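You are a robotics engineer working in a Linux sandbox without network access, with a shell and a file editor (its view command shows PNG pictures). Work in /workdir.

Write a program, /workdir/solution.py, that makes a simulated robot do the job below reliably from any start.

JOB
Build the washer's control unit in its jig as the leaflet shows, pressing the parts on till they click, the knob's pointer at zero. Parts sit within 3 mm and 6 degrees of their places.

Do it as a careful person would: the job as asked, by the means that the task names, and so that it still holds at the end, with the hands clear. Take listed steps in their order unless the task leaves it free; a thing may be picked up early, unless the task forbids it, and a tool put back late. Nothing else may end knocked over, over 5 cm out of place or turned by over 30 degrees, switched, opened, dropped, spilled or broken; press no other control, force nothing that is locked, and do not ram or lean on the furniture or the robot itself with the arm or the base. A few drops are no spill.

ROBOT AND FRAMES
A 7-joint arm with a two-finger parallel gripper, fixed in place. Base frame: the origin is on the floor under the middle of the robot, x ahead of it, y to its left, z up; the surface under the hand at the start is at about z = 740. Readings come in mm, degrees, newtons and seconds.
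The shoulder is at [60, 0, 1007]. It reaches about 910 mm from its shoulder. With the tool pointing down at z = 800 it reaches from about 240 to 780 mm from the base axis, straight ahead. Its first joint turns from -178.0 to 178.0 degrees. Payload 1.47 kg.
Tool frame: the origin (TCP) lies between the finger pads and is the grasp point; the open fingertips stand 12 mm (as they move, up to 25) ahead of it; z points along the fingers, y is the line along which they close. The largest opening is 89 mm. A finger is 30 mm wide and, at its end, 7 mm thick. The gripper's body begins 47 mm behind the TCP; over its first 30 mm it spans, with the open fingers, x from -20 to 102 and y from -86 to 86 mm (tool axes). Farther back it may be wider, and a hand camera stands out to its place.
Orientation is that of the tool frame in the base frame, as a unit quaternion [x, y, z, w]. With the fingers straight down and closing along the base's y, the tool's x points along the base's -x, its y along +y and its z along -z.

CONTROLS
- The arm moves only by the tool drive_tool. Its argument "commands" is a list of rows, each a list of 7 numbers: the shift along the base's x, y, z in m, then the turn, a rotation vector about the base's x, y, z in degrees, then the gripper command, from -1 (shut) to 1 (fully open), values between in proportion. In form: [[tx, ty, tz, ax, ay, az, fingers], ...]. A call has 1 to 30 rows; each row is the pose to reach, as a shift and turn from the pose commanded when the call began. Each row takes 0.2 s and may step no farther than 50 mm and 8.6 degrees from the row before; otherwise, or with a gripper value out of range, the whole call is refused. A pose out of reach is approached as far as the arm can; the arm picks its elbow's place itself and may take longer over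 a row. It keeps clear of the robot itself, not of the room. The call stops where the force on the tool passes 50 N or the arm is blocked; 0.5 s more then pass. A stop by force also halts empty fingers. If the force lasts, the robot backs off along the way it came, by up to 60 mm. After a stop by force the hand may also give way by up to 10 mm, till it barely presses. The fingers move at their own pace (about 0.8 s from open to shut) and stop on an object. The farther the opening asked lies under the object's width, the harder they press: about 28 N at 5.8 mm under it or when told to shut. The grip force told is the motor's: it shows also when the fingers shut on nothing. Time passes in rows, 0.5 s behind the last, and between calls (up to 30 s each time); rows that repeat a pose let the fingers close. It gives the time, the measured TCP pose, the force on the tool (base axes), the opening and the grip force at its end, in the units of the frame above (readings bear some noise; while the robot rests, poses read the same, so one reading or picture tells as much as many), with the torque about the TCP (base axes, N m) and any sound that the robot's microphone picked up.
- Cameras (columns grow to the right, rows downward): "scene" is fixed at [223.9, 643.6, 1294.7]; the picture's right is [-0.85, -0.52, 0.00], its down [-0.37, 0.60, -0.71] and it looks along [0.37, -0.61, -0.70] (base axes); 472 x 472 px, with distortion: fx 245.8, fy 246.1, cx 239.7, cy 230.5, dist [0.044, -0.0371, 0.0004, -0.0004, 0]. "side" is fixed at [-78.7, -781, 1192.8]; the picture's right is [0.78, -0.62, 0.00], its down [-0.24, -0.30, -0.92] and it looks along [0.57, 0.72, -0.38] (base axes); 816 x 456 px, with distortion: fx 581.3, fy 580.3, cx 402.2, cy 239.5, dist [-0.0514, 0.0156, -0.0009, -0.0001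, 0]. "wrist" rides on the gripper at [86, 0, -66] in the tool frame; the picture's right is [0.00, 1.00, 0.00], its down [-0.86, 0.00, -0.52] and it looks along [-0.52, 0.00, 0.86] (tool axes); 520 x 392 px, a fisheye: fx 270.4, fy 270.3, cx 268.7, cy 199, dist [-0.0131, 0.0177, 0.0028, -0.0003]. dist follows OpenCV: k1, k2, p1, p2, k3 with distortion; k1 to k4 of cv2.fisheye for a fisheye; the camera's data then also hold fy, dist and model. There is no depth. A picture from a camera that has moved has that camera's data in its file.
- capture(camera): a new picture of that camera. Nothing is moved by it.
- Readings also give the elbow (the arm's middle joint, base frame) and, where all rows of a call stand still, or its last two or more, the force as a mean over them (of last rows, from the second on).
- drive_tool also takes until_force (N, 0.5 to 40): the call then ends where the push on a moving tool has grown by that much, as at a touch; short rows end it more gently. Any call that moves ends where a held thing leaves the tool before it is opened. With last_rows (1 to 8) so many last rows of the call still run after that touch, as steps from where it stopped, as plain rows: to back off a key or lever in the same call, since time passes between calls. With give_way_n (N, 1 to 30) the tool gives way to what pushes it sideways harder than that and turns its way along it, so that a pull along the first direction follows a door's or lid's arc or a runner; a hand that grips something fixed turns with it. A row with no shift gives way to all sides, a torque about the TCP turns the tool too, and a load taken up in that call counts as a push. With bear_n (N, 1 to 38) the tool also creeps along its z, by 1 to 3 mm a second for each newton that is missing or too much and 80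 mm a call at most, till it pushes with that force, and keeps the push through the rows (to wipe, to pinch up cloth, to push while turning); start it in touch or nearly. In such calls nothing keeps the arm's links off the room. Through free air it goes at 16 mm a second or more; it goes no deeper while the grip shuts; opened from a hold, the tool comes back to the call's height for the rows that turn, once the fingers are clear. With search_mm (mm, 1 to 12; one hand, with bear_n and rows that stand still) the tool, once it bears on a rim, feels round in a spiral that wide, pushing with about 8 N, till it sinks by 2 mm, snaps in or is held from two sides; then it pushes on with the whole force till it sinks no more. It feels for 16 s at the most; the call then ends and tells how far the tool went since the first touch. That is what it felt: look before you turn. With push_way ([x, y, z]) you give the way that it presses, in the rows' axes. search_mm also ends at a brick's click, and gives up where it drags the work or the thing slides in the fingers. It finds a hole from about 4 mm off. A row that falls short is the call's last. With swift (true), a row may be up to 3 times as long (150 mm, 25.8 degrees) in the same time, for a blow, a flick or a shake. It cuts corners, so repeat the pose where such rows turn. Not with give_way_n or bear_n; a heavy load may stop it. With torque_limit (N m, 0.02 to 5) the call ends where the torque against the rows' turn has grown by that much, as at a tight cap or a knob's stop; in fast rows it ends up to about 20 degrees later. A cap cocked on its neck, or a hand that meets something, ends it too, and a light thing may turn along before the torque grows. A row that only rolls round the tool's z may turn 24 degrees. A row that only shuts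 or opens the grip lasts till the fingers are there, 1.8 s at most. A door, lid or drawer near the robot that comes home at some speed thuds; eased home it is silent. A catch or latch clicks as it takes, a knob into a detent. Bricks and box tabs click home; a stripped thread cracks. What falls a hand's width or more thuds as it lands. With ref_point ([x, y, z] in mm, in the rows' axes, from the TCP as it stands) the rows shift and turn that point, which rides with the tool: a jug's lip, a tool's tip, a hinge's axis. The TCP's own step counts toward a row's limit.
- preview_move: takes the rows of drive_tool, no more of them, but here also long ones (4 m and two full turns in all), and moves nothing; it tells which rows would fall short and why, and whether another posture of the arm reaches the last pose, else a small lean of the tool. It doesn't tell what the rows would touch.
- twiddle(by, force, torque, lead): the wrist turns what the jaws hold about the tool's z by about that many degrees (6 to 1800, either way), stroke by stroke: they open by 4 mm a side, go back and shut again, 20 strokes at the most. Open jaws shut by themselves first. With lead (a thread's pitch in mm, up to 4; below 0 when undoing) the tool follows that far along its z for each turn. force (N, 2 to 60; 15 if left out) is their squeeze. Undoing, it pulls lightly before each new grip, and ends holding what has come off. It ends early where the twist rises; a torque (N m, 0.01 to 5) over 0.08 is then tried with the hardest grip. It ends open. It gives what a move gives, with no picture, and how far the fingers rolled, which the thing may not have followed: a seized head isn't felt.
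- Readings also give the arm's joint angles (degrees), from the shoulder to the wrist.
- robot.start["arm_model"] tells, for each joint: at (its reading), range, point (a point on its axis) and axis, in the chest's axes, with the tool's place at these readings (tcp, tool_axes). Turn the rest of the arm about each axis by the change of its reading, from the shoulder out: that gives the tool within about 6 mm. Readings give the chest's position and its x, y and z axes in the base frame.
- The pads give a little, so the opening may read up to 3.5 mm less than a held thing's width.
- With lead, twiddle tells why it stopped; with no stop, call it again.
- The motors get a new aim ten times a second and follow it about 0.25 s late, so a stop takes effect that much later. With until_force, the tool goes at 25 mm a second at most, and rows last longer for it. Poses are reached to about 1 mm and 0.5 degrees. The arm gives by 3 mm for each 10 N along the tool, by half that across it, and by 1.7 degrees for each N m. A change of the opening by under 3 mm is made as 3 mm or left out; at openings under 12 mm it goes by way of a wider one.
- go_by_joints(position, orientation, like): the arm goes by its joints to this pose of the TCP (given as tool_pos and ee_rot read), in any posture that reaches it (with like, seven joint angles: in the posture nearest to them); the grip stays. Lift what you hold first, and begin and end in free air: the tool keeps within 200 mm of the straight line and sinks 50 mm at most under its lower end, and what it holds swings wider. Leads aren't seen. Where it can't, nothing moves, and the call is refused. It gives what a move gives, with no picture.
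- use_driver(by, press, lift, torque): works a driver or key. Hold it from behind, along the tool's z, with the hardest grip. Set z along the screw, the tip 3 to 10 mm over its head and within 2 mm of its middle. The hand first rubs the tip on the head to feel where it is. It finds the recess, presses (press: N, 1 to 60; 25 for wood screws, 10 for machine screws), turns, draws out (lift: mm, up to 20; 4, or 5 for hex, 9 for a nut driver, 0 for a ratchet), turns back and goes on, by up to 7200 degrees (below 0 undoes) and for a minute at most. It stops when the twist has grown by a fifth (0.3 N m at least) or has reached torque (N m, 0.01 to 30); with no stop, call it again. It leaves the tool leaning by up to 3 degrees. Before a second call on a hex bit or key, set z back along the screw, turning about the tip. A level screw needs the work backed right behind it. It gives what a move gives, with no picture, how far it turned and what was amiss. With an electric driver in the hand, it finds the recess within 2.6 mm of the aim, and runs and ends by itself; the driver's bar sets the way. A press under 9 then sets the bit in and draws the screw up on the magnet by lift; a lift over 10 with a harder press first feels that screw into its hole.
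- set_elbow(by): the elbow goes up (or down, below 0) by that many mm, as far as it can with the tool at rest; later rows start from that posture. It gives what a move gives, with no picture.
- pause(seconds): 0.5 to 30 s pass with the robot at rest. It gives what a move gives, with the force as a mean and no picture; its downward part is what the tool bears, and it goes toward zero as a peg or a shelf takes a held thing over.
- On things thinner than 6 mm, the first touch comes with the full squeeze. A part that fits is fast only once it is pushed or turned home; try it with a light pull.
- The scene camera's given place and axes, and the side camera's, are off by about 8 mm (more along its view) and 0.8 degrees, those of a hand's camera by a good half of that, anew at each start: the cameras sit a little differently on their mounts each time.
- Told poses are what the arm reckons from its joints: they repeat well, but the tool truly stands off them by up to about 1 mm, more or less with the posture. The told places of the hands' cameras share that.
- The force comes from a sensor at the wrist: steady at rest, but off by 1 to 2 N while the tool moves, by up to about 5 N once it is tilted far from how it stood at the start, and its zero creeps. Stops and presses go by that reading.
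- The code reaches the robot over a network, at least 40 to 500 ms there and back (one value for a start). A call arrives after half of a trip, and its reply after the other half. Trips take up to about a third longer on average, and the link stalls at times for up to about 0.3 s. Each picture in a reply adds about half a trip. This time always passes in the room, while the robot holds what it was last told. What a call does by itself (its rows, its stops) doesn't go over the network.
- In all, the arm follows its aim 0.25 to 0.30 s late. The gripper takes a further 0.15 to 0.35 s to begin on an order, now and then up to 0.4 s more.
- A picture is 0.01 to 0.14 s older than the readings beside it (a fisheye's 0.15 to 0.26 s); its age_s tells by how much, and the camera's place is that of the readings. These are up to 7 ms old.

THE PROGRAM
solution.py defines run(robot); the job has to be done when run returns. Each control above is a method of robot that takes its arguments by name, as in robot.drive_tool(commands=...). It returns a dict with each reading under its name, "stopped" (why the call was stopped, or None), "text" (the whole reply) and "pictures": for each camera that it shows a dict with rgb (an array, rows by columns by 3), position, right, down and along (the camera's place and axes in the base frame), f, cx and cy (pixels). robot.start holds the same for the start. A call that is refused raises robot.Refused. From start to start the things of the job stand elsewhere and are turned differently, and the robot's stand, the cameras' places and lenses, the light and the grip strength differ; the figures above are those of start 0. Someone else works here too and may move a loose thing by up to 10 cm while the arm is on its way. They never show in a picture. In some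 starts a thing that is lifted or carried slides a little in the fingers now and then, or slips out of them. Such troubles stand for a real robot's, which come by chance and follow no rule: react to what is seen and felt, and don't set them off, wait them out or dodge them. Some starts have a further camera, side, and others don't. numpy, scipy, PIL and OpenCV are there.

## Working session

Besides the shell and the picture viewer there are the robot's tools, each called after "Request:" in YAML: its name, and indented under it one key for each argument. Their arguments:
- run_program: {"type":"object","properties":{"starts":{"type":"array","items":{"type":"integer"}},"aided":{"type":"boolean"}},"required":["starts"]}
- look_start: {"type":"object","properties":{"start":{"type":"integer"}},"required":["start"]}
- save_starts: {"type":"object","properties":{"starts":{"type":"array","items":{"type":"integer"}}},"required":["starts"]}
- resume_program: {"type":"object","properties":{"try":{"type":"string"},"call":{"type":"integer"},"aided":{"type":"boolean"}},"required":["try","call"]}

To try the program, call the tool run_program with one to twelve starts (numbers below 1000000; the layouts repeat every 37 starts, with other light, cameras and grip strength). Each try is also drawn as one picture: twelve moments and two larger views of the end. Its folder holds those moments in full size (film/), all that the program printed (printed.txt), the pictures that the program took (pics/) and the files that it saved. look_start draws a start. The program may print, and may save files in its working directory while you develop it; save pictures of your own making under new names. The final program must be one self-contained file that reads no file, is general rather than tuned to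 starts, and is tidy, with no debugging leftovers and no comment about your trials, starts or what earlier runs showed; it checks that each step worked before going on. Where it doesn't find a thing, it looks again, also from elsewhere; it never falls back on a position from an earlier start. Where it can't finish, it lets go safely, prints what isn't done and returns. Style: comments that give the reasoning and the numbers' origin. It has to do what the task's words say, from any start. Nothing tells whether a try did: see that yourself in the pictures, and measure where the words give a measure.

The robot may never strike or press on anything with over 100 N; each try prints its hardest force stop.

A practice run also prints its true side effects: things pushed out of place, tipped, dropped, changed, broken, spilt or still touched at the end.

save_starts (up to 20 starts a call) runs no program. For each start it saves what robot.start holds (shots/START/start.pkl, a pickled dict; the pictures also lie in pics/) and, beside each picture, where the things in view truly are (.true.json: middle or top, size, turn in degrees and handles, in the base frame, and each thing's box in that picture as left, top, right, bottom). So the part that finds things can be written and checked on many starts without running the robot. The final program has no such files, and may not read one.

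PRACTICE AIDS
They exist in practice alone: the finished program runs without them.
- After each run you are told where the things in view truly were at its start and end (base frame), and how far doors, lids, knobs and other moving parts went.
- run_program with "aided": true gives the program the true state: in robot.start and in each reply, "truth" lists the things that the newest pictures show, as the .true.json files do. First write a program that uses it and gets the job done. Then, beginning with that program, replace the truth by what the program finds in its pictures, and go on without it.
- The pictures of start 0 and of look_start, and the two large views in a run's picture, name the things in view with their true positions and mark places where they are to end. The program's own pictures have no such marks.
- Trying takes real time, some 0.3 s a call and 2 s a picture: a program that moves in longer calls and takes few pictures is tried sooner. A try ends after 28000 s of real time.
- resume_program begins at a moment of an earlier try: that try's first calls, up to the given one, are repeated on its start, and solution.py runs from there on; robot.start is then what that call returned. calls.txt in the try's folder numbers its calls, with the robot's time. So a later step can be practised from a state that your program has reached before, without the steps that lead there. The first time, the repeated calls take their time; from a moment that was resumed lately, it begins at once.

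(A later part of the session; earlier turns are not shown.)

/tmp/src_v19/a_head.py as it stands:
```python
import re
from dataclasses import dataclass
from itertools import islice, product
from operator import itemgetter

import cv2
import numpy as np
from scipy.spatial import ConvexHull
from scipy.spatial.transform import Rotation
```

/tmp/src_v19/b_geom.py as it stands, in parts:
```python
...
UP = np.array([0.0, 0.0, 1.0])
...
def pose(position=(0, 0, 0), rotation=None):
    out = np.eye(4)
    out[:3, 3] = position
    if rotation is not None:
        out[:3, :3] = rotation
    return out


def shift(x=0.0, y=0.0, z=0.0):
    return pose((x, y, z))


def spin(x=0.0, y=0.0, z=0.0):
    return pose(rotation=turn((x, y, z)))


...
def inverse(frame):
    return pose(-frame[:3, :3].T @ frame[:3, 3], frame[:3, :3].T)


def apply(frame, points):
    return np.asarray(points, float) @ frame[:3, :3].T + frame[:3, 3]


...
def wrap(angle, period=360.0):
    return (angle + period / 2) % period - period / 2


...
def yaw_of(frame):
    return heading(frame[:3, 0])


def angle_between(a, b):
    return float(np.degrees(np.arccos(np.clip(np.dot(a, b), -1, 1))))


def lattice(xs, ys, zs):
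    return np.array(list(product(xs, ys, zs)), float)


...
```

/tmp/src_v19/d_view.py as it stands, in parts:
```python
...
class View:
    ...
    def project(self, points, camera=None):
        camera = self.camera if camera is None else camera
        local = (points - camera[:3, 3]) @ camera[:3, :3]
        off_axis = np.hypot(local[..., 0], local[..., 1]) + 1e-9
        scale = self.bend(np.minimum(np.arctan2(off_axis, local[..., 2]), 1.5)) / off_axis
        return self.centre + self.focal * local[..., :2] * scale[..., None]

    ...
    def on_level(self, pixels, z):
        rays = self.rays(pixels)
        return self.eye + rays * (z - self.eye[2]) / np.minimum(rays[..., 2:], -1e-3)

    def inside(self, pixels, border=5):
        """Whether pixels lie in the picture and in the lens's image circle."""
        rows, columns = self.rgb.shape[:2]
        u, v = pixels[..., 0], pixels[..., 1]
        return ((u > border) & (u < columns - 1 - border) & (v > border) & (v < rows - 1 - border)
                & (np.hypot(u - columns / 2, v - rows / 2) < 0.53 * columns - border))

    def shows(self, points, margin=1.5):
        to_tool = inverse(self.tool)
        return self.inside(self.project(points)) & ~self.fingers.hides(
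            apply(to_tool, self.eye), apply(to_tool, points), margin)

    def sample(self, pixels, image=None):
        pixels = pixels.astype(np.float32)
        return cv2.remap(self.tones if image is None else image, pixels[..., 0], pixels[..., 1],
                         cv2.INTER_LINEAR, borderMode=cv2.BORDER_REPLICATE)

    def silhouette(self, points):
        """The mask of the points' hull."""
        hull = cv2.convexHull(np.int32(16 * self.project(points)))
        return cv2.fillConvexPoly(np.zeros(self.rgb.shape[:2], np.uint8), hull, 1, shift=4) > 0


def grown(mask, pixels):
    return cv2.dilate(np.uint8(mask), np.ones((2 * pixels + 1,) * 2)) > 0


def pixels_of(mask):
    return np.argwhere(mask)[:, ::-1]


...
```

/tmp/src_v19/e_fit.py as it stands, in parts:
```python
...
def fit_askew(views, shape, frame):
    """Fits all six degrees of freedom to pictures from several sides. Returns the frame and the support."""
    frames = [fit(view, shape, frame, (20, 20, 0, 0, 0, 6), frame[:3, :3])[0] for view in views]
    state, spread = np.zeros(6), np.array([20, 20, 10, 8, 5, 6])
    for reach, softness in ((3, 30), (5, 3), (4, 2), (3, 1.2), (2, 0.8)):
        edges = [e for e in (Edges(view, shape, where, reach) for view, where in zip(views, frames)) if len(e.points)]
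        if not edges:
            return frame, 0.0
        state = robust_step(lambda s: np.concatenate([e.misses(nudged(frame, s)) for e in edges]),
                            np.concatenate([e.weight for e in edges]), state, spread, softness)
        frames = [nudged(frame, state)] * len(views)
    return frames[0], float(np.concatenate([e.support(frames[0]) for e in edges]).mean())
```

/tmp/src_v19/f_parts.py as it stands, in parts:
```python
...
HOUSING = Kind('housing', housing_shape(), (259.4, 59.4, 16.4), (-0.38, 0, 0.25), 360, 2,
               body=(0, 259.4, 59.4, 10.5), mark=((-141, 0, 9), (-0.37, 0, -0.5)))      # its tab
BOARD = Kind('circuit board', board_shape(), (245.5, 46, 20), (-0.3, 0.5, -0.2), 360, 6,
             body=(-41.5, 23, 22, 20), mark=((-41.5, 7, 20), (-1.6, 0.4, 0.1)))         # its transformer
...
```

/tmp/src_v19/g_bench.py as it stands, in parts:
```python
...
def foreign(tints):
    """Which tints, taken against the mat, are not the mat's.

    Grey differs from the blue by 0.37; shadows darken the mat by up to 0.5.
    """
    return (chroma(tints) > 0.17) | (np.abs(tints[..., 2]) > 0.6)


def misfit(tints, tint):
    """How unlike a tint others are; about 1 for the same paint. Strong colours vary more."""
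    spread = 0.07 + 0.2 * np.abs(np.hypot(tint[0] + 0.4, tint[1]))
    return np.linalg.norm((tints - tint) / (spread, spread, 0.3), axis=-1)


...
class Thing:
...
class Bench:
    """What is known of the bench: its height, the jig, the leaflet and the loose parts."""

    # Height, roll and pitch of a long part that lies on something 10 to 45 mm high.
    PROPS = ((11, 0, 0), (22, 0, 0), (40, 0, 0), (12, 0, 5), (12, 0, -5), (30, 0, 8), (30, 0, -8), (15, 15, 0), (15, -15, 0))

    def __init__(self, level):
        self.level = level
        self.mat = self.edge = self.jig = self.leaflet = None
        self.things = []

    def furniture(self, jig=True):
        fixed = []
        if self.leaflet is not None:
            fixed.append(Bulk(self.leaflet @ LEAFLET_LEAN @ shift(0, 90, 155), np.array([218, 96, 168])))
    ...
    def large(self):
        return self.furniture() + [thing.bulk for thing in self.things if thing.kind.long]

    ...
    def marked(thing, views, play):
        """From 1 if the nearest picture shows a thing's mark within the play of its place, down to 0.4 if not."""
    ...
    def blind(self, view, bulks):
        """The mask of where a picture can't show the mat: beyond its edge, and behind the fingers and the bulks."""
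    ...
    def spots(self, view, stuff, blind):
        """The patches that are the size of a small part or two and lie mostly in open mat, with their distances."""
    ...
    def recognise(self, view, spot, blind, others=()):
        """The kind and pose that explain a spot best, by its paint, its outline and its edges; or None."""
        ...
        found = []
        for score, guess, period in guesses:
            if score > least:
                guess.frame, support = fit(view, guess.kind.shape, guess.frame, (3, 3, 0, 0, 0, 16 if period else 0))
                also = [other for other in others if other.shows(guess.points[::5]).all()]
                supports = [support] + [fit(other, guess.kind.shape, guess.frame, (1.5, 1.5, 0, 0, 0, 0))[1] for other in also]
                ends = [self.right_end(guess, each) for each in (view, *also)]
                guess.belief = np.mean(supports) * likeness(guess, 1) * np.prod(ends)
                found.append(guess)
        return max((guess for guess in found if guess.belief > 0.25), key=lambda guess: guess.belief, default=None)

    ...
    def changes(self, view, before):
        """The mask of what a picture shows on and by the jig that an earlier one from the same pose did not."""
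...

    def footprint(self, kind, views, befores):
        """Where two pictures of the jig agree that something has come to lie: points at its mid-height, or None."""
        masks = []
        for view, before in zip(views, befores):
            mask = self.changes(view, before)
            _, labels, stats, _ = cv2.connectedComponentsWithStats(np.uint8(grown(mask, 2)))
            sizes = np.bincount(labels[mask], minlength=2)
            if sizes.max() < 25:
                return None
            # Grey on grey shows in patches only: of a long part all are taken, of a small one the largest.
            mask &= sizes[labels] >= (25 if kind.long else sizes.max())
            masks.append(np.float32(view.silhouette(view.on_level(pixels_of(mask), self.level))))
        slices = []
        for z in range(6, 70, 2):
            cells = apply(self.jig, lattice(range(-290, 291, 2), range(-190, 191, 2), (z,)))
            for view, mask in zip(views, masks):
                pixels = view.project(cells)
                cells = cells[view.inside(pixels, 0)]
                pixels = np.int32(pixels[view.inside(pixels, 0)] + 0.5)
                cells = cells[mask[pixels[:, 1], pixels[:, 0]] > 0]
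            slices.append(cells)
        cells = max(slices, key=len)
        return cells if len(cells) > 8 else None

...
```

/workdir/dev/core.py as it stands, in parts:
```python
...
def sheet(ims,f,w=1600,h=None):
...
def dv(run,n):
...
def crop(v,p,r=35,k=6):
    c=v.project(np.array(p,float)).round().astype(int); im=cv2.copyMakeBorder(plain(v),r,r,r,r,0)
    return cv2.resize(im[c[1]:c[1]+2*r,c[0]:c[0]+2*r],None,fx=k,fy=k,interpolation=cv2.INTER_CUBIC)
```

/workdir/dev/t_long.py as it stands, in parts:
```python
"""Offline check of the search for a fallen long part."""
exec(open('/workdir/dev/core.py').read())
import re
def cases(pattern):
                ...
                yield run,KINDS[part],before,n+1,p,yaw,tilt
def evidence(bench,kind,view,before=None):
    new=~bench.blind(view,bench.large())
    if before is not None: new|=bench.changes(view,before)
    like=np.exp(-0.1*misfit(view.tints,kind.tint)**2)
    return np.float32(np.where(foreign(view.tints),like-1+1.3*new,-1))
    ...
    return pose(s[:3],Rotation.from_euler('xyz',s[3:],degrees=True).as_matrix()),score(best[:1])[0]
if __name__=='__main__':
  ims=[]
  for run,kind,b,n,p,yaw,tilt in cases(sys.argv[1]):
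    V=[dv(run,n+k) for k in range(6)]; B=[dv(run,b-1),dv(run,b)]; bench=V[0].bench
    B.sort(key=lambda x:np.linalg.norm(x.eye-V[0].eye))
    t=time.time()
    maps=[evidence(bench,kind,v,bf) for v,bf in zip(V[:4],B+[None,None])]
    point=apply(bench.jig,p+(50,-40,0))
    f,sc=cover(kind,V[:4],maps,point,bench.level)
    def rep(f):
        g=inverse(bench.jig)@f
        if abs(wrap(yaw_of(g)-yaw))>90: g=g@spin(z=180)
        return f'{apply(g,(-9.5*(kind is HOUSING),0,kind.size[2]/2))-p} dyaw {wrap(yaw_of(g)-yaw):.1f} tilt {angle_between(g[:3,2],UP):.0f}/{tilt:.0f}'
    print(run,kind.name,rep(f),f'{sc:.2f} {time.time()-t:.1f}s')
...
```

View /tmp/a.png

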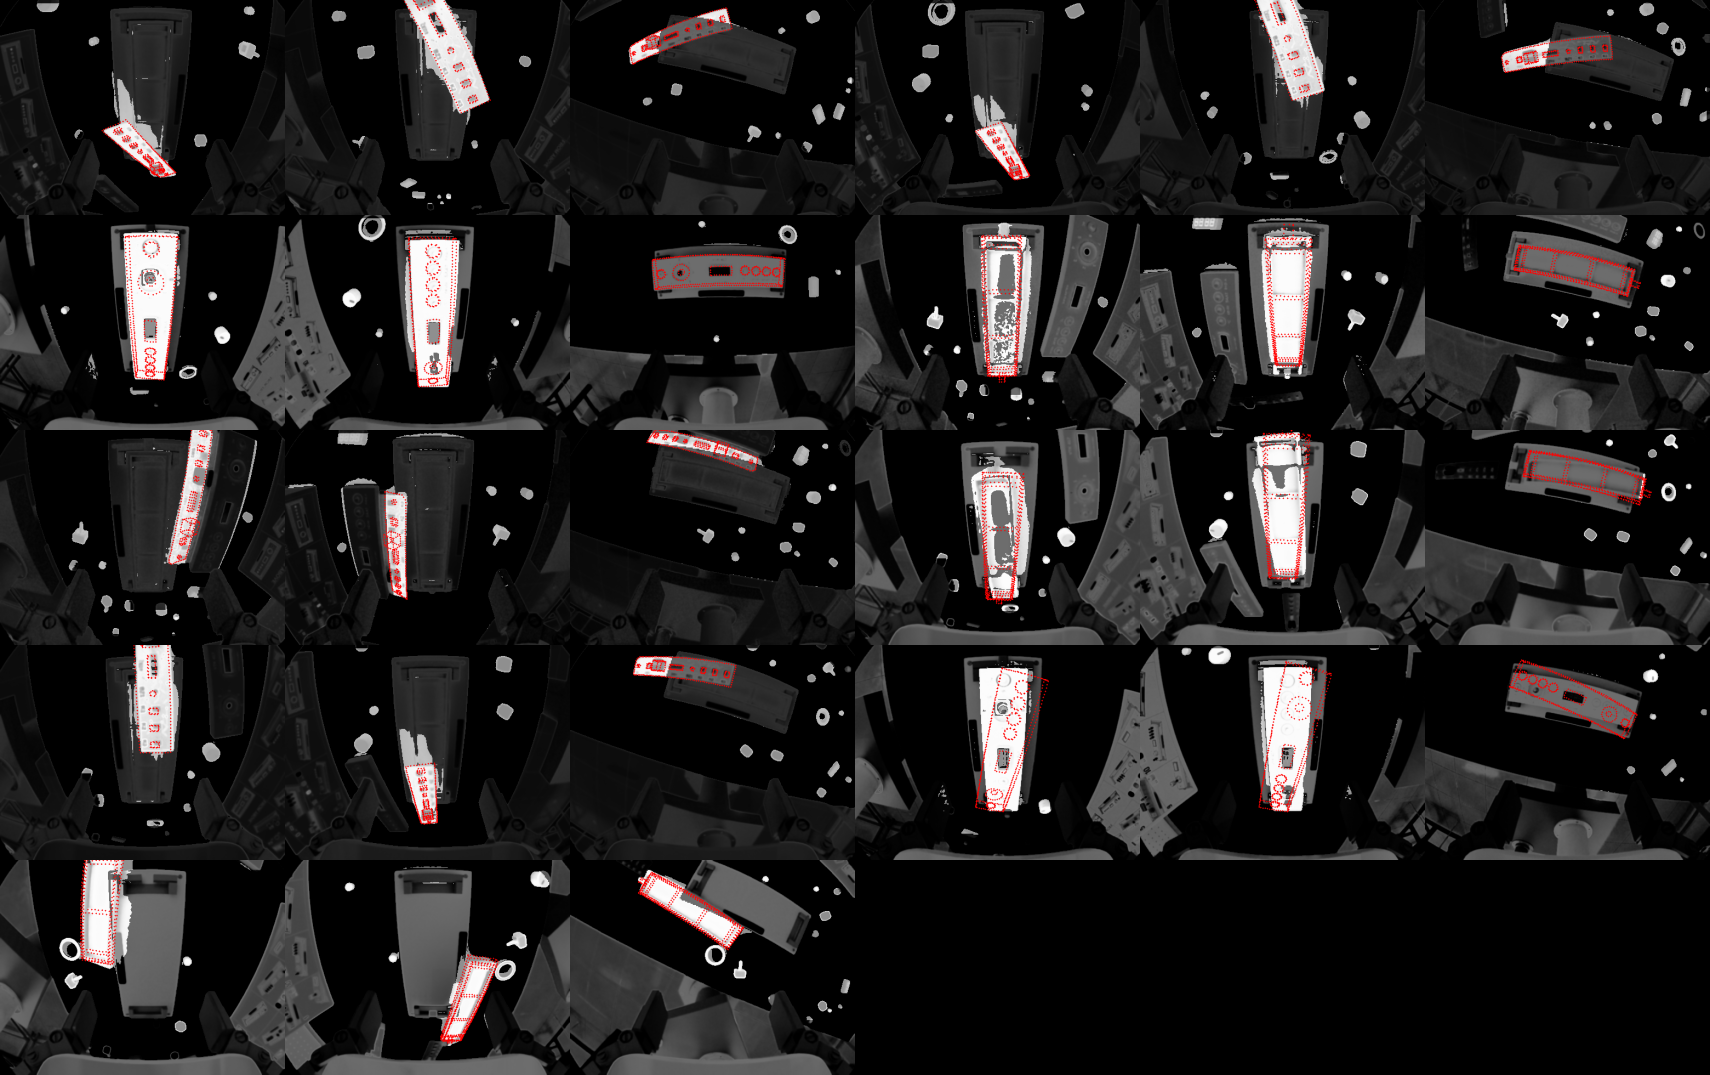

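```bash
cd /workdir && python3 - <<'E'
import re
p='src/g_bench.py'; s=open(p).read()
s=s.replace('''    # Height, roll and pitch of a long part that lies on something 10 to 45 mm high.
    PROPS = ((11, 0, 0), (22, 0, 0), (40, 0, 0), (12, 0, 5), (12, 0, -5), (30, 0, 8), (30, 0, -8), (15, 15, 0), (15, -15, 0))

''','')
i=s.index('    def footprint(self')
s=s[:i]+'''    def footprint(self, views, befores):
        """Where two pictures of the jig agree that a small thing has come to lie: points at its mid-height, or None."""
        masks = []
        for view, before in zip(views, befores):
            mask = self.changes(view, before)
            _, labels, stats, _ = cv2.connectedComponentsWithStats(np.uint8(grown(mask, 2)))
            sizes = np.bincount(labels[mask], minlength=2)
            if sizes.max() < 25:
                return None
            masks.append(view.silhouette(view.on_level(pixels_of(mask & (labels == sizes.argmax())), self.level)))
        slices = []
        for z in range(6, 70, 2):
            cells = apply(self.jig, lattice(range(-190, 191, 2), range(-96, 97, 2), (z,)))
            for view, mask in zip(views, masks):
                cells = cells[view.inside(view.project(cells), 0)]
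                pixels = np.int32(view.project(cells) + 0.5)
                cells = cells[mask[pixels[:, 1], pixels[:, 0]]]
            slices.append(cells)
        cells = max(slices, key=len)
        return cells if len(cells) > 8 else None

    def evidence(self, kind, view, before):
        """For each pixel, how much it speaks for a part of this kind: its paint, where it was not before."""
        new = ~self.blind(view, self.large())
        if before is not None:
            new |= self.changes(view, before)
        likeness = np.exp(-0.1 * misfit(view.tints, kind.tint) ** 2)
        return np.float32(np.where(foreign(view.tints), likeness - 1 + 1.3 * new, -1))

    def cover(self, kind, views, befores, point):
        """The frame near a point at which a long part's top covers the most evidence; good to about 5 mm.

        Six degrees of freedom are too many for a grid: the best of random poses are varied, ever less.
        """
        maps = [self.evidence(kind, view, before) for view, before in zip_longest(views, befores)]
        top = lattice(np.linspace(-0.48, 0.48, 24), np.linspace(-0.42, 0.42, 5), (0,)) * kind.size
        top[:, 2] = 2 if kind is BOARD else kind.body[3]
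        random = np.random.default_rng(0)
        states = (*point[:2], self.level + 25, 0, 0, 0) + random.uniform(-1, 1, (3000, 6)) * (150, 150, 25, 10, 6, 90)
        for generation in range(10):
            turns = Rotation.from_euler('xyz', states[:, 3:], degrees=True).as_matrix()
            points, scores = top @ turns.transpose(0, 2, 1) + states[:, None, :3], 0
            for view, values in zip(views, maps):
                rays = view.eye - points
                size = np.sqrt(np.abs((rays * turns[:, None, :, 2]).sum(-1)) / np.linalg.norm(rays, axis=-1) ** 3)
                seen = view.shows(points.reshape(-1, 3)).reshape(size.shape)
                scores += (view.sample(view.project(points), values) * seen * size).mean(1)
            best = states[np.argsort(-scores)[:30]]
            varied = best.repeat(20, 0) + random.normal(size=(600, 6)) * (20, 20, 10, 8, 4, 6) * 0.75 ** generation
            states = np.vstack([best, varied])
            states[:, 2], states[:, 3] = states[:, 2].clip(self.level, self.level + 60), states[:, 3].clip(-35, 35)
        return pose(best[0, :3], turns[scores.argmax()])

    def find_askew(self, kind, frame, views):
        """A long part that lies roughly at a frame, perhaps with one end or side propped up; or None."""
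        ends = []
        for turned in (0, 180):
            thing = Thing(kind, frame @ spin(z=turned), 0)
            # Height and roll are the least sure, and neighbouring edges trap the fit: it gets a few jolts.
            for jolt in (shift(), shift(z=8), spin(x=12), spin(x=-12), shift(z=-8)):
                jolted = Thing(kind, *fit_askew(views, kind.shape, thing.frame @ jolt))
                thing = max(thing, jolted, key=lambda each: each.belief)
            ends.append(thing)
        thing = max(ends, key=lambda end: end.belief * self.marked(end, views, 3))
        return thing if thing.belief > 0.45 and thing.frame[2, 2] > 0.8 else None
'''
open(p,'w').write(s)
p='src/a_head.py'; s=open(p).read(); s=s.replace('import islice, product','import islice, product, zip_longest'); open(p,'w').write(s)
p='src/e_fit.py'; s=open(p).read(); s=s.replace('(20, 20, 0, 0, 0, 6), frame[:3, :3])[0] for view in views]','(10, 8, 0, 0, 0, 3), frame[:3, :3])[0] for view in views]'); open(p,'w').write(s)
p='dev/t_long.py'; s=open(p).read()
i=s.index('def evidence'); s=s[:i]+'''if __name__=='__main__':
  for run,kind,b,n,p,yaw,tilt in cases(sys.argv[1]):
    V=[dv(run,n+k) for k in range(6)]; B=[dv(run,b-1),dv(run,b)]; bench=V[0].bench
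    B.sort(key=lambda x:np.linalg.norm(x.eye-V[0].eye))
    t=time.time()
    f=bench.cover(kind,V[:4],B,apply(bench.jig,p+(70,-50,0)))
    def rep(f,flip=False):
        g=inverse(bench.jig)@f
        if flip and abs(wrap(yaw_of(g)-yaw))>90: g=g@spin(z=180)
        return f'{apply(g,(-9.5*(kind is HOUSING),0,kind.size[2]/2))-p} dyaw {wrap(yaw_of(g)-yaw):.1f} tilt {angle_between(g[:3,2],UP):.0f}/{tilt:.0f}'
    th=bench.find_askew(kind,f,V)
    print(run,kind.name,rep(f,True),'->',th and (rep(th.frame),round(th.belief,2)),f'{time.time()-t:.1f}s')
'''
open(p,'w').write(s)
E
timeout 500 python3 dev/t_long.py '019_*'
```

```text
019_start14 circuit board [ 4.33 -0.6   0.58] dyaw 0.5 tilt 13/13 -> ('[-0.53 -0.77  0.82] dyaw 0.3 tilt 13/13', 0.84) 6.0s
019_start15 circuit board [ 2.05 -2.28 -5.53] dyaw 0.4 tilt 9/11 -> ('[0.35 0.32 0.39] dyaw 0.2 tilt 11/11', 0.84) 6.0s
019_start15 fascia [ 4.47  3.03 -0.4 ] dyaw 0.6 tilt 7/3 -> ('[0.03 0.77 0.58] dyaw 0.1 tilt 3/3', 0.8) 6.7s
019_start16 housing [ 0.16 -3.11  1.67] dyaw 0.8 tilt 1/0 -> ('[-0.58 -0.47  0.51] dyaw -0.0 tilt 1/0', 0.62) 7.4s
019_start16 circuit board [ 5.11 -3.52 -3.67] dyaw 0.8 tilt 30/9 -> ('[-0.33 -0.56 -0.23] dyaw -0.2 tilt 9/9', 0.83) 5.6s
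019_start17 housing [-3.35  1.65  4.54] dyaw -0.8 tilt 4/2 -> ('[-0.36  0.37  0.43] dyaw -0.3 tilt 2/2', 0.55) 6.6s
019_start17 circuit board [ 6.98 -3.77 -2.13] dyaw -0.3 tilt 14/12 -> ('[ 0.42  0.06 -0.36] dyaw -0.5 tilt 12/12', 0.77) 5.6s
019_start19 fascia [3.03 1.44 0.71] dyaw -0.8 tilt 3/0 -> ('[-0.58 -0.02  0.26] dyaw -0.0 tilt 1/0', 0.85) 5.8s
019_start20 housing [ 1.68 -0.67 -9.62] dyaw 0.3 tilt 2/22 -> ('[0.1  1.34 1.08] dyaw 0.2 tilt 21/22', 0.6) 6.2s
```

```bash
cd /workdir && sed -n 324,340p runs/019_start19/log.txt | cut -c1-200; grep -n "" runs/019_start19/calls.txt | sed -n 1196,1203p | cut -c1-300; echo; grep -nE "footprint|stray|TRUTH|gripped|descent|=====" runs/019_start21/log.txt | sed -n 8,50p | cut -c1-170
```

```text
1821.0 c1171 v281 LET FALL 0
1826.5 c1175 v281 TRUTH fascia [ 0.71  0.15 36.8 ] yaw -0.17 tilt 0
1826.5 c1175 v281 DROPPED [453.59  90.96 828.45] [-0.26 -1.26 88.25]
1836.8 c1183 v283 footprint ([ 2.1  -8.88  6.  ] 7280)
1853.1 c1195 v287 stray <fascia [429.   91.8] -90 b=0.42> (<fish yaw 90 lean 0/0>) [ -0.05   0.     1.   760.22]
1868.1 c1201 v287 gripped 0.00 58.25 23.20 [ -0.52 -17.21 -23.46]
1868.1 c1201 v287 NOTE bad grip
1880.5 c1210 v289 footprint ([ 1.96 -9.09  6.  ] 7212)
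1896.4 c1222 v293 stray <fascia [429.1  89.8] -90 b=0.46> (<fish yaw -270 lean 0/0>) [  0.03   0.     1.   761.59]
1911.2 c1228 v293 gripped 0.00 58.33 22.30 [ -0.64 -18.   -23.18]
1911.2 c1228 v293 NOTE bad grip
1923.0 c1237 v295 footprint ([  2.04 -10.39   6.  ] 7245)
1938.7 c1249 v299 stray <fascia [428.5  95.9] -90 b=0.45> (<fish yaw -270 lean 0/0>) [  0.     0.     1.   757.63]
1954.7 c1255 v299 gripped 0.00 58.37 22.10 [ -0.42 -18.37 -23.39]
1954.7 c1255 v299 NOTE bad grip
1966.5 c1264 v301 footprint ([  1.95 -10.44   6.  ] 7265)
1982.2 c1276 v305 stray <fascia [431.3  89.9] -90 b=0.40> (<fish yaw -270 lean 0/0>) [  0.05   0.     1.   756.79]
1196:1196 1860.2 s go_by_joints
1197:1197 1861.7 s drive_tool
1198:1198 1862.9 s drive_tool
1199:1199 1865.2 s drive_tool
1200:1200 1866.2 s drive_tool
1201:1201 1868.1 s drive_tool
1202:1202 1870.4 s drive_tool
1203:1203 1871.8 s drive_tool

46: 212.9 c140 v32 gripped 21.80 22 27.40 [-0.43  0.51  0.42]
49: 239.1 c155 v33 gripped 21.80 22 28.00 [ 0.09 -0.18 -0.12]
60: 265.9 c173 v36 ===== display module 0
62: 276.8 c179 v37 gripped 21.80 21.70 28.10 [ 0.36  0.02 -0.11]
65: 286.9 c186 v37 TRUTH display module [  25.5  -109.11    7.8 ] yaw -13.87 tilt 0
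68: 304.4 c199 v41 footprint None
69: 304.4 c199 v41 stray None () None
72: 328.2 c215 v46 gripped 21.80 21.70 27.90 [-0.1   0.35  0.09]
82: 351.2 c232 v49 ===== buzzer 38
85: 363.3 c238 v50 gripped 12.90 12.60 27.80 [-0.19  0.26 -0.43]
89: 400.5 c261 v55 gripped 12.90 12.60 28.00 [-0.19  0.18 -0.06]
91: 411.2 c268 v55 TRUTH buzzer [115.1  -17.69  24.8 ] yaw 95.13 tilt 90
94: 429.2 c281 v59 footprint ([114.78 -13.63  20.  ] 108)
95: 429.2 c281 v59 stray <buzzer [471.7 294.1] 0 b=1.00> (<fish yaw -180 lean 0/0>) [  0.    0.    1.  748.2]
96: 439.5 c286 v59 gripped 0.00 19.82 21.40 [ 0.05 -0.33 -2.05]
99: 460.1 c301 v63 footprint ([114.34 -12.19   6.  ] 146)
100: 460.1 c301 v63 stray <buzzer [472.4 295.4] 0 b=1.00> (<fish yaw -150 lean 0/0>) [  0.    0.    1.  734.2]
101: 470.4 c306 v63 gripped 0.00 25.41 22.20 [-0.59  1.14 -2.03]
104: 492.4 c321 v67 footprint None
105: 492.4 c321 v67 stray None () None
```

```bash
cd /workdir && cat > /tmp/show.py <<'E'
exec(open('/workdir/dev/core.py').read())
ims=[]
run='019_start21'
B=[dv(run,48),dv(run,49)]
for n in (58,59,62,63,66,67):
    v=dv(run,n); b=min(B,key=lambda x:np.linalg.norm(x.eye-v.eye))
    p=apply(v.bench.jig,(115,-17,25))
    ims.append(crop(v,p,40,4))
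    m=v.bench.changes(v,b); v.rgb=v.rgb.copy(); v.rgb[m]=(255,0,0); ims.append(crop(v,p,40,4))
sheet(ims,'/tmp/a.png',w=1300)
E
timeout 100 python3 /tmp/show.py
```

```text
(no output)
```

View /tmp/a.png

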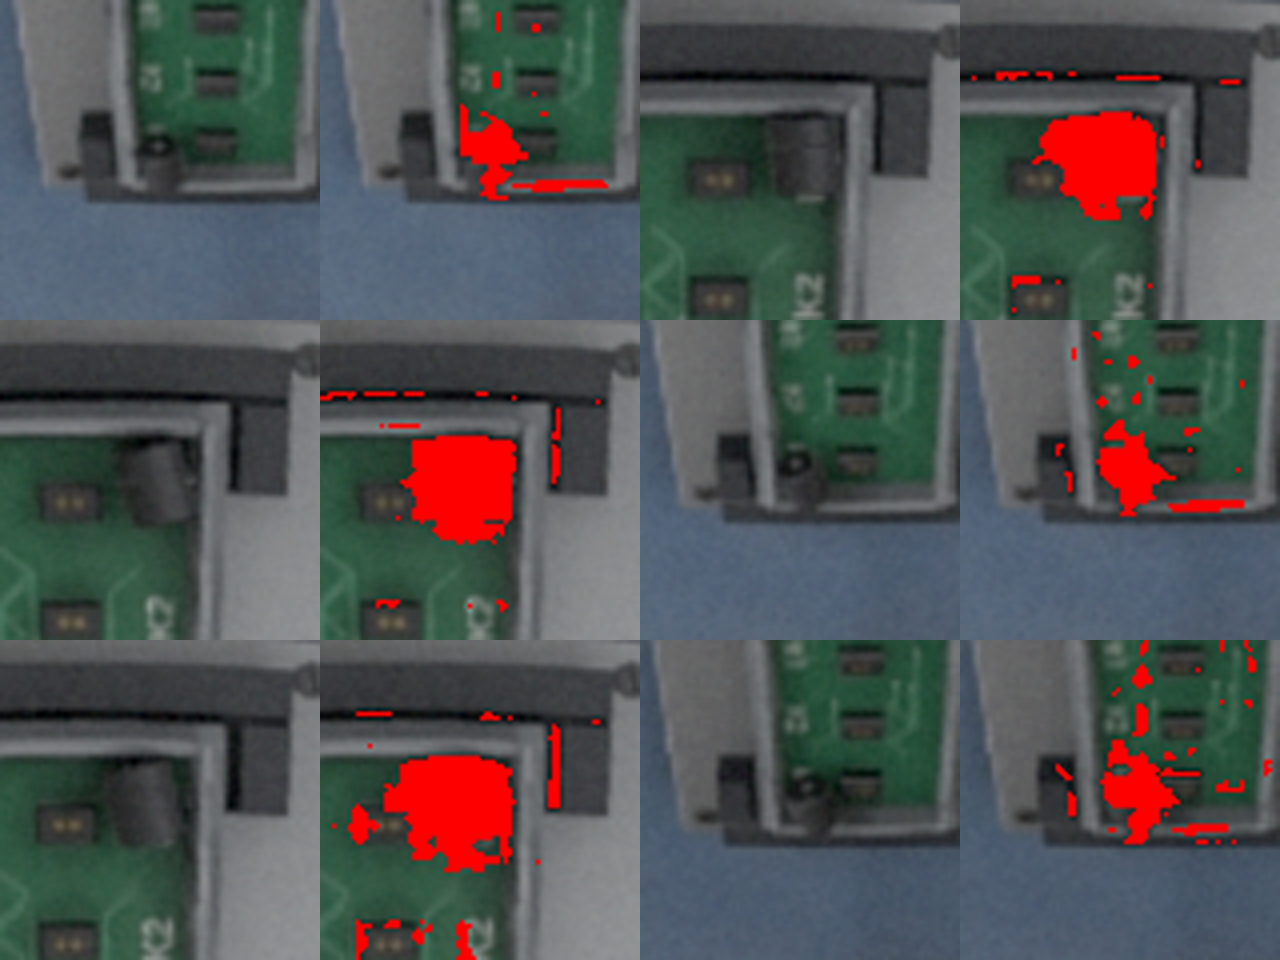

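```bash
cd /workdir && grep -nE "v(15[6-9]|16[0-9]) " runs/019_start15/log.txt | cut -c1-190 | head -30; cat dev/t_data.py dev/rec.sh
```

```text
283:1274.4 c781 v157 footprint None
284:1274.4 c781 v157 stray None () None
285:1289.2 c791 v161 examined 3 <grey cap [365.8 -19. ] 160 LYING b=0.61>
286:1294.7 c794 v162 seen grey cap <grey cap [365.6 -18.7] 160 LYING b=0.66> (<shift yaw -20 lean 0/0> ([[599.9 -12.7 747.4]] [[599.9 -12.7 747.4]]))
287:1301.1 c797 v162 gripped 14.10 14.10 28.00 [ 0.06 -0.15  0.1 ]
288:1312.7 c801 v162 laid [-0.17 -0.09 -1.3 ] (0.10 -1.10 0.40) 14.10
289:1328.5 c814 v166 examined 3 <grey cap [599.  -19.1] 0 b=0.39>
290:1334.8 c817 v167 seen grey cap <grey cap [599.3 -18.7] 0 b=0.38> (<seat yaw -180 lean 0/0> None)
291:1341.2 c820 v167 gripped 12.00 14.10 27.60 [0.23 0.09 0.5 ]
292:1347.0 c824 v168 base fascia ([ 0.15 -0.1 ] 0.13 0.71)
293:1347.0 c824 v168 held [ 0.52 -0.61  0.  ] [-0.  0. -0.] 0.42
294:1350.6 c826 v168 touch [-0.33  0.79  5.9 ] [ 0.   -0.    0.33] (0.20 -1.20 0.90) False 12.00
295:1352.3 c827 v168 light [-2.24  1.98  4.4 ] [-0.49 -0.16  0.33] (-0.90 -2.60 13.70) False 12.00
297:1358.5 c828 v168 search [-7.74  2.16 -1.1 ] [-0.32 -0.16  0.33] (-0.60 -1.70 2.00) False 12.00
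298:1360.2 c829 v168 press [-8.24  2.96 -1.9 ] [-0.97 -0.33  0.17] (-0.60 -0.80 24.30) False 12.00
299:1361.9 c830 v168 press [-8.14  2.96 -2.9 ] [-1.13 -0.33  0.09] (-1.40 -0.30 35.00) False 11.50
300:1363.6 c831 v168 press [-8.14  2.86 -2.9 ] [-1.3  -0.33  0.  ] (-0.50 -0.20 37.90) False 11.50
301:1364.8 c832 v168 unloaded [-8.24  3.16 -2.4 ] [-1.22 -0.24  0.  ] (-2.20 -0.60 3.60) False 11.50
302:1370.0 c837 v169 base fascia ([-0.84  0.35] 0.14 0.69)
303:1370.0 c837 v169 held [-2.47  0.01  0.  ] [-0. -0. -0.] 0.43
304:1373.7 c839 v169 touch [-0.36  0.52  4.7 ] [ 0.   -0.16  0.02] (0.50 -0.80 1.00) False 11.50
305:1375.4 c840 v169 light [-0.76  2.12  3.9 ] [-0.41  0.08  0.1 ] (-0.20 -0.70 12.80) False 11.50
306:1392.3 c841 v169 search [-10.45  -3.61  -2.5 ] [-1.46 -0.   -0.47] (-0.40 -1.30 10.70) False 11.50
307:1394.0 c842 v169 press [-10.75  -3.11  -2.7 ] [-1.3  -0.16 -0.3 ] (-1.20 -0.50 27.10) False 11.50
308:1395.7 c843 v169 press [-10.75  -3.11  -2.8 ] [-1.7  -0.08 -0.47] (-0.80 -1.00 34.90) False 11.50
309:1397.4 c844 v169 press [-10.75  -3.11  -2.8 ] [-1.78 -0.16 -0.47] (-1.00 -1.60 36.70) False 11.50
310:1398.4 c845 v169 unloaded [-10.65  -3.21  -2.2 ] [-1.62 -0.16 -0.47] (-0.50 -1.20 2.80) False 11.50
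311:1408.4 c850 v169 laid [ 0.46  0.17 -1.4 ] (0.10 -0.80 0.10) 11.50
"""Collects spots with their true kind and tilt."""
from core import *
NAME={'unit housing':HOUSING,'purple capacitor':CAPACITOR,'red button cap':RED_CAP,'grey button cap':GREY_CAP,**KINDS}
out=[]
for run in sorted(sum((glob.glob(f'/workdir/runs/{a}') for a in sys.argv[1:]),[])):
    run=run.split('/')[-1]; ref=dv(run,16)
    for f in sorted(glob.glob(f'/workdir/runs/{run}/v*.pkl')):
        n=int(f[-7:-4])
        if 11<=n<16: continue
        v=dv(run,n); T=v.d['truth']; T=T['things'] if isinstance(T,dict) else T
        if not T or v.held: continue
        b=v.bench
        if n<11: b=ref.bench; v.remount(ref.d['mount']); b.balance(v)
        blind=b.blind(v,b.furniture()+[t.bulk for t in b.things if t.kind.long])
        for spot,d in b.spots(v,foreign(v.tints)&~blind,blind):
            px=pixels_of(spot).mean(0); near=[t for t in T if spot[tuple(np.clip(v.project(np.array(t['centre'])).round().astype(int)[::-1],0,(391,519)))] or np.linalg.norm(v.project(np.array(t['centre']))-px)<6]
            if len(near)==1 and not NAME[near[0]['name']].long and near[0]['centre'][2]<754:
                t=near[0]; k=NAME[t['name']]; tilt=t['tilt']
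                if tilt==0 and (n%3 or (d>300 and n>11)) : continue
                out.append((run,n,k.name,tilt,np.array(t['centre']),t['yaw'],np.packbits(spot),np.packbits(blind),d))
pickle.dump(out,open('/tmp/spots.pkl','wb'))
import collections; print(sorted(collections.Counter((o[2],round(o[3]/90)) for o in out).items()))
cd /workdir/dev; OMP_NUM_THREADS=1 python3 t_rec.py 0 2 > /tmp/o0 & OMP_NUM_THREADS=1 python3 t_rec.py 1 2 > /tmp/o1; wait; cat /tmp/o0 /tmp/o1 | sed 's/np.float64//'
```

```bash
cd /workdir && cat > /tmp/dbg.py <<'E'
exec(open('/workdir/dev/core.py').read())
src=open('/workdir/src/g_bench.py').read().replace("                found.append(guess)\n","                found.append(guess); print('   ',guess.kind.name,guess.frame[:3,2].round(2),guess.frame[:2,3].round(1),np.round(supports,2),np.round(ends,2),round(score,2),round(guess.belief,2))\n")
exec(src)
run='019_start15'
V=[dv(run,n) for n in range(163,168)]
ims=[]
for v in V[3:]:
    b=v.bench; blind=b.blind(v,b.large())
    for spot,d in b.spots(v,foreign(v.tints)&~blind,blind):
        if np.linalg.norm(v.on_level(pixels_of(spot).mean(0),b.level+7)[:2]-(599,-19))<20:
            print(d); b.recognise(v,spot,blind,V[:2] if v is V[3] else V[:3])
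for v in V: ims.append(crop(v,(599,-19,747),22,7))
sheet(ims,'/tmp/a.png')
E
timeout 100 python3 /tmp/dbg.py
```

```text
269.05349500501205
    capacitor [0. 0. 1.] [596.3 -14.3] [0.49 0.12 0.18] [1. 1. 1.] 0.48 0.12
    capacitor [-0.89 -0.46  0.  ] [606.9 -12.5] [0.33 0.33 0.14] [1.  1.  0.4] 0.4 0.04
    buzzer [0. 0. 1.] [597.5 -16.9] [0.48 0.38 0.31] [1. 1. 1.] 0.57 0.22
    buzzer [ 0. -0. -1.] [599.6 -18.1] [0.42 0.36 0.32] [0.4 0.4 0.4] 0.43 0.01
    buzzer [0.39 0.92 0.  ] [596.5 -25.9] [0.44 0.49 0.27] [1.   0.88 1.  ] 0.45 0.16
    buzzer [-0.38 -0.92  0.  ] [602.9 -11.4] [0.45 0.45 0.38] [0.4  0.86 0.82] 0.46 0.06
    buzzer [-0.76 -0.64  0.  ] [606. -15.] [0.46 0.33 0.27] [1.   0.76 0.59] 0.48 0.07
    buzzer [0.86 0.5  0.  ] [593.9 -23.7] [0.37 0.34 0.28] [1.   0.77 0.98] 0.49 0.12
    grey cap [0. 0. 1.] [599.  -19.1] [0.56 0.49 0.47] [1. 1. 1.] 0.78 0.39
    grey cap [ 0. -0. -1.] [599.2 -18.7] [0.51 0.49 0.37] [0.4 0.4 0.4] 0.57 0.02
    grey cap [-1.    0.06  0.  ] [605.3 -20. ] [0.51 0.49 0.5 ] [1.  1.  0.4] 0.63 0.12
    grey cap [ 1.   -0.03  0.  ] [593.2 -19.5] [0.52 0.48 0.47] [0.53 0.53 1.  ] 0.63 0.08
    grey cap [-0.14 -0.99  0.  ] [600.  -12.3] [0.7  0.68 0.68] [0.4  0.99 1.  ] 0.65 0.17
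    grey cap [0.15 0.99 0.  ] [598.3 -23.9] [0.67 0.6  0.67] [1.   0.43 1.  ] 0.65 0.18
    green cap [0. 0. 1.] [599.  -19.1] [0.56 0.49 0.47] [1. 1. 1.] 0.5 0.25
    green cap [-1.    0.06  0.  ] [605.3 -20. ] [0.51 0.49 0.5 ] [1.  1.  0.4] 0.41 0.08
    green cap [ 1.   -0.03  0.  ] [593.2 -19.5] [0.52 0.48 0.47] [0.53 0.53 1.  ] 0.41 0.05
    green cap [-0.14 -0.99  0.  ] [600.  -12.3] [0.7  0.68 0.68] [0.4  0.99 1.  ] 0.42 0.11
    green cap [0.15 0.99 0.  ] [598.3 -23.9] [0.67 0.6  0.67] [1.   0.43 1.  ] 0.42 0.11
228.63206699371193
    capacitor [0. 0. 1.] [602.8 -18.5] [0.31 0.27 0.37 0.16] [1. 1. 1. 1.] 0.46 0.13
    buzzer [0. 0. 1.] [600.6 -18.8] [0.39 0.39 0.46 0.47] [1. 1. 1. 1.] 0.69 0.29
    buzzer [ 0. -0. -1.] [601.  -18.9] [0.28 0.36 0.45 0.4 ] [0.4 0.4 0.4 0.4] 0.52 0.0
    buzzer [ 1.   -0.06  0.  ] [594.2 -18.6] [0.33 0.34 0.37 0.32] [1.   0.57 1.   0.48] 0.45 0.04
    buzzer [-1.    0.08  0.  ] [608.4 -19.6] [0.54 0.38 0.42 0.44] [0.41 1.   0.4  1.  ] 0.45 0.03
    buzzer [-0.1  -0.99  0.  ] [599.4 -10. ] [0.36 0.6  0.46 0.4 ] [1.  1.  1.  0.4] 0.46 0.08
    buzzer [0.09 1.   0.  ] [598.  -24.4] [0.19 0.56 0.61 0.52] [1.  0.4 1.  1. ] 0.46 0.08
    grey cap [0. 0. 1.] [599.3 -18.7] [0.43 0.49 0.48 0.55] [1. 1. 1. 1.] 0.79 0.38
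    grey cap [ 0. -0. -1.] [600.1 -19. ] [0.33 0.48 0.38 0.48] [0.4 0.4 0.4 0.4] 0.59 0.01
    grey cap [0.11 0.99 0.  ] [598.8 -24.5] [0.62 0.61 0.69 0.69] [1.   0.45 1.   1.  ] 0.59 0.19
    grey cap [-0.09 -1.    0.  ] [600.  -12.5] [0.64 0.71 0.67 0.65] [1.   0.97 1.   0.4 ] 0.59 0.17
    grey cap [0.08 1.   0.  ] [599.  -24.5] [0.59 0.61 0.67 0.67] [1.   0.45 1.   1.  ] 0.66 0.18
    grey cap [-0.07 -1.    0.  ] [599.9 -12.5] [0.63 0.71 0.66 0.65] [1.   0.99 1.   0.4 ] 0.66 0.18
    green cap [0. 0. 1.] [599.3 -18.7] [0.43 0.49 0.48 0.55] [1. 1. 1. 1.] 0.52 0.25
    green cap [0.11 0.99 0.  ] [598.8 -24.5] [0.62 0.61 0.69 0.69] [1.   0.45 1.   1.  ] 0.4 0.13
    green cap [-0.09 -1.    0.  ] [600.  -12.5] [0.64 0.71 0.67 0.65] [1.   0.97 1.   0.4 ] 0.4 0.12
    green cap [0.08 1.   0.  ] [599.  -24.5] [0.59 0.61 0.67 0.67] [1.   0.45 1.   1.  ] 0.44 0.12
    green cap [-0.07 -1.    0.  ] [599.9 -12.5] [0.63 0.71 0.66 0.65] [1.   0.99 1.   0.4 ] 0.44 0.12
```

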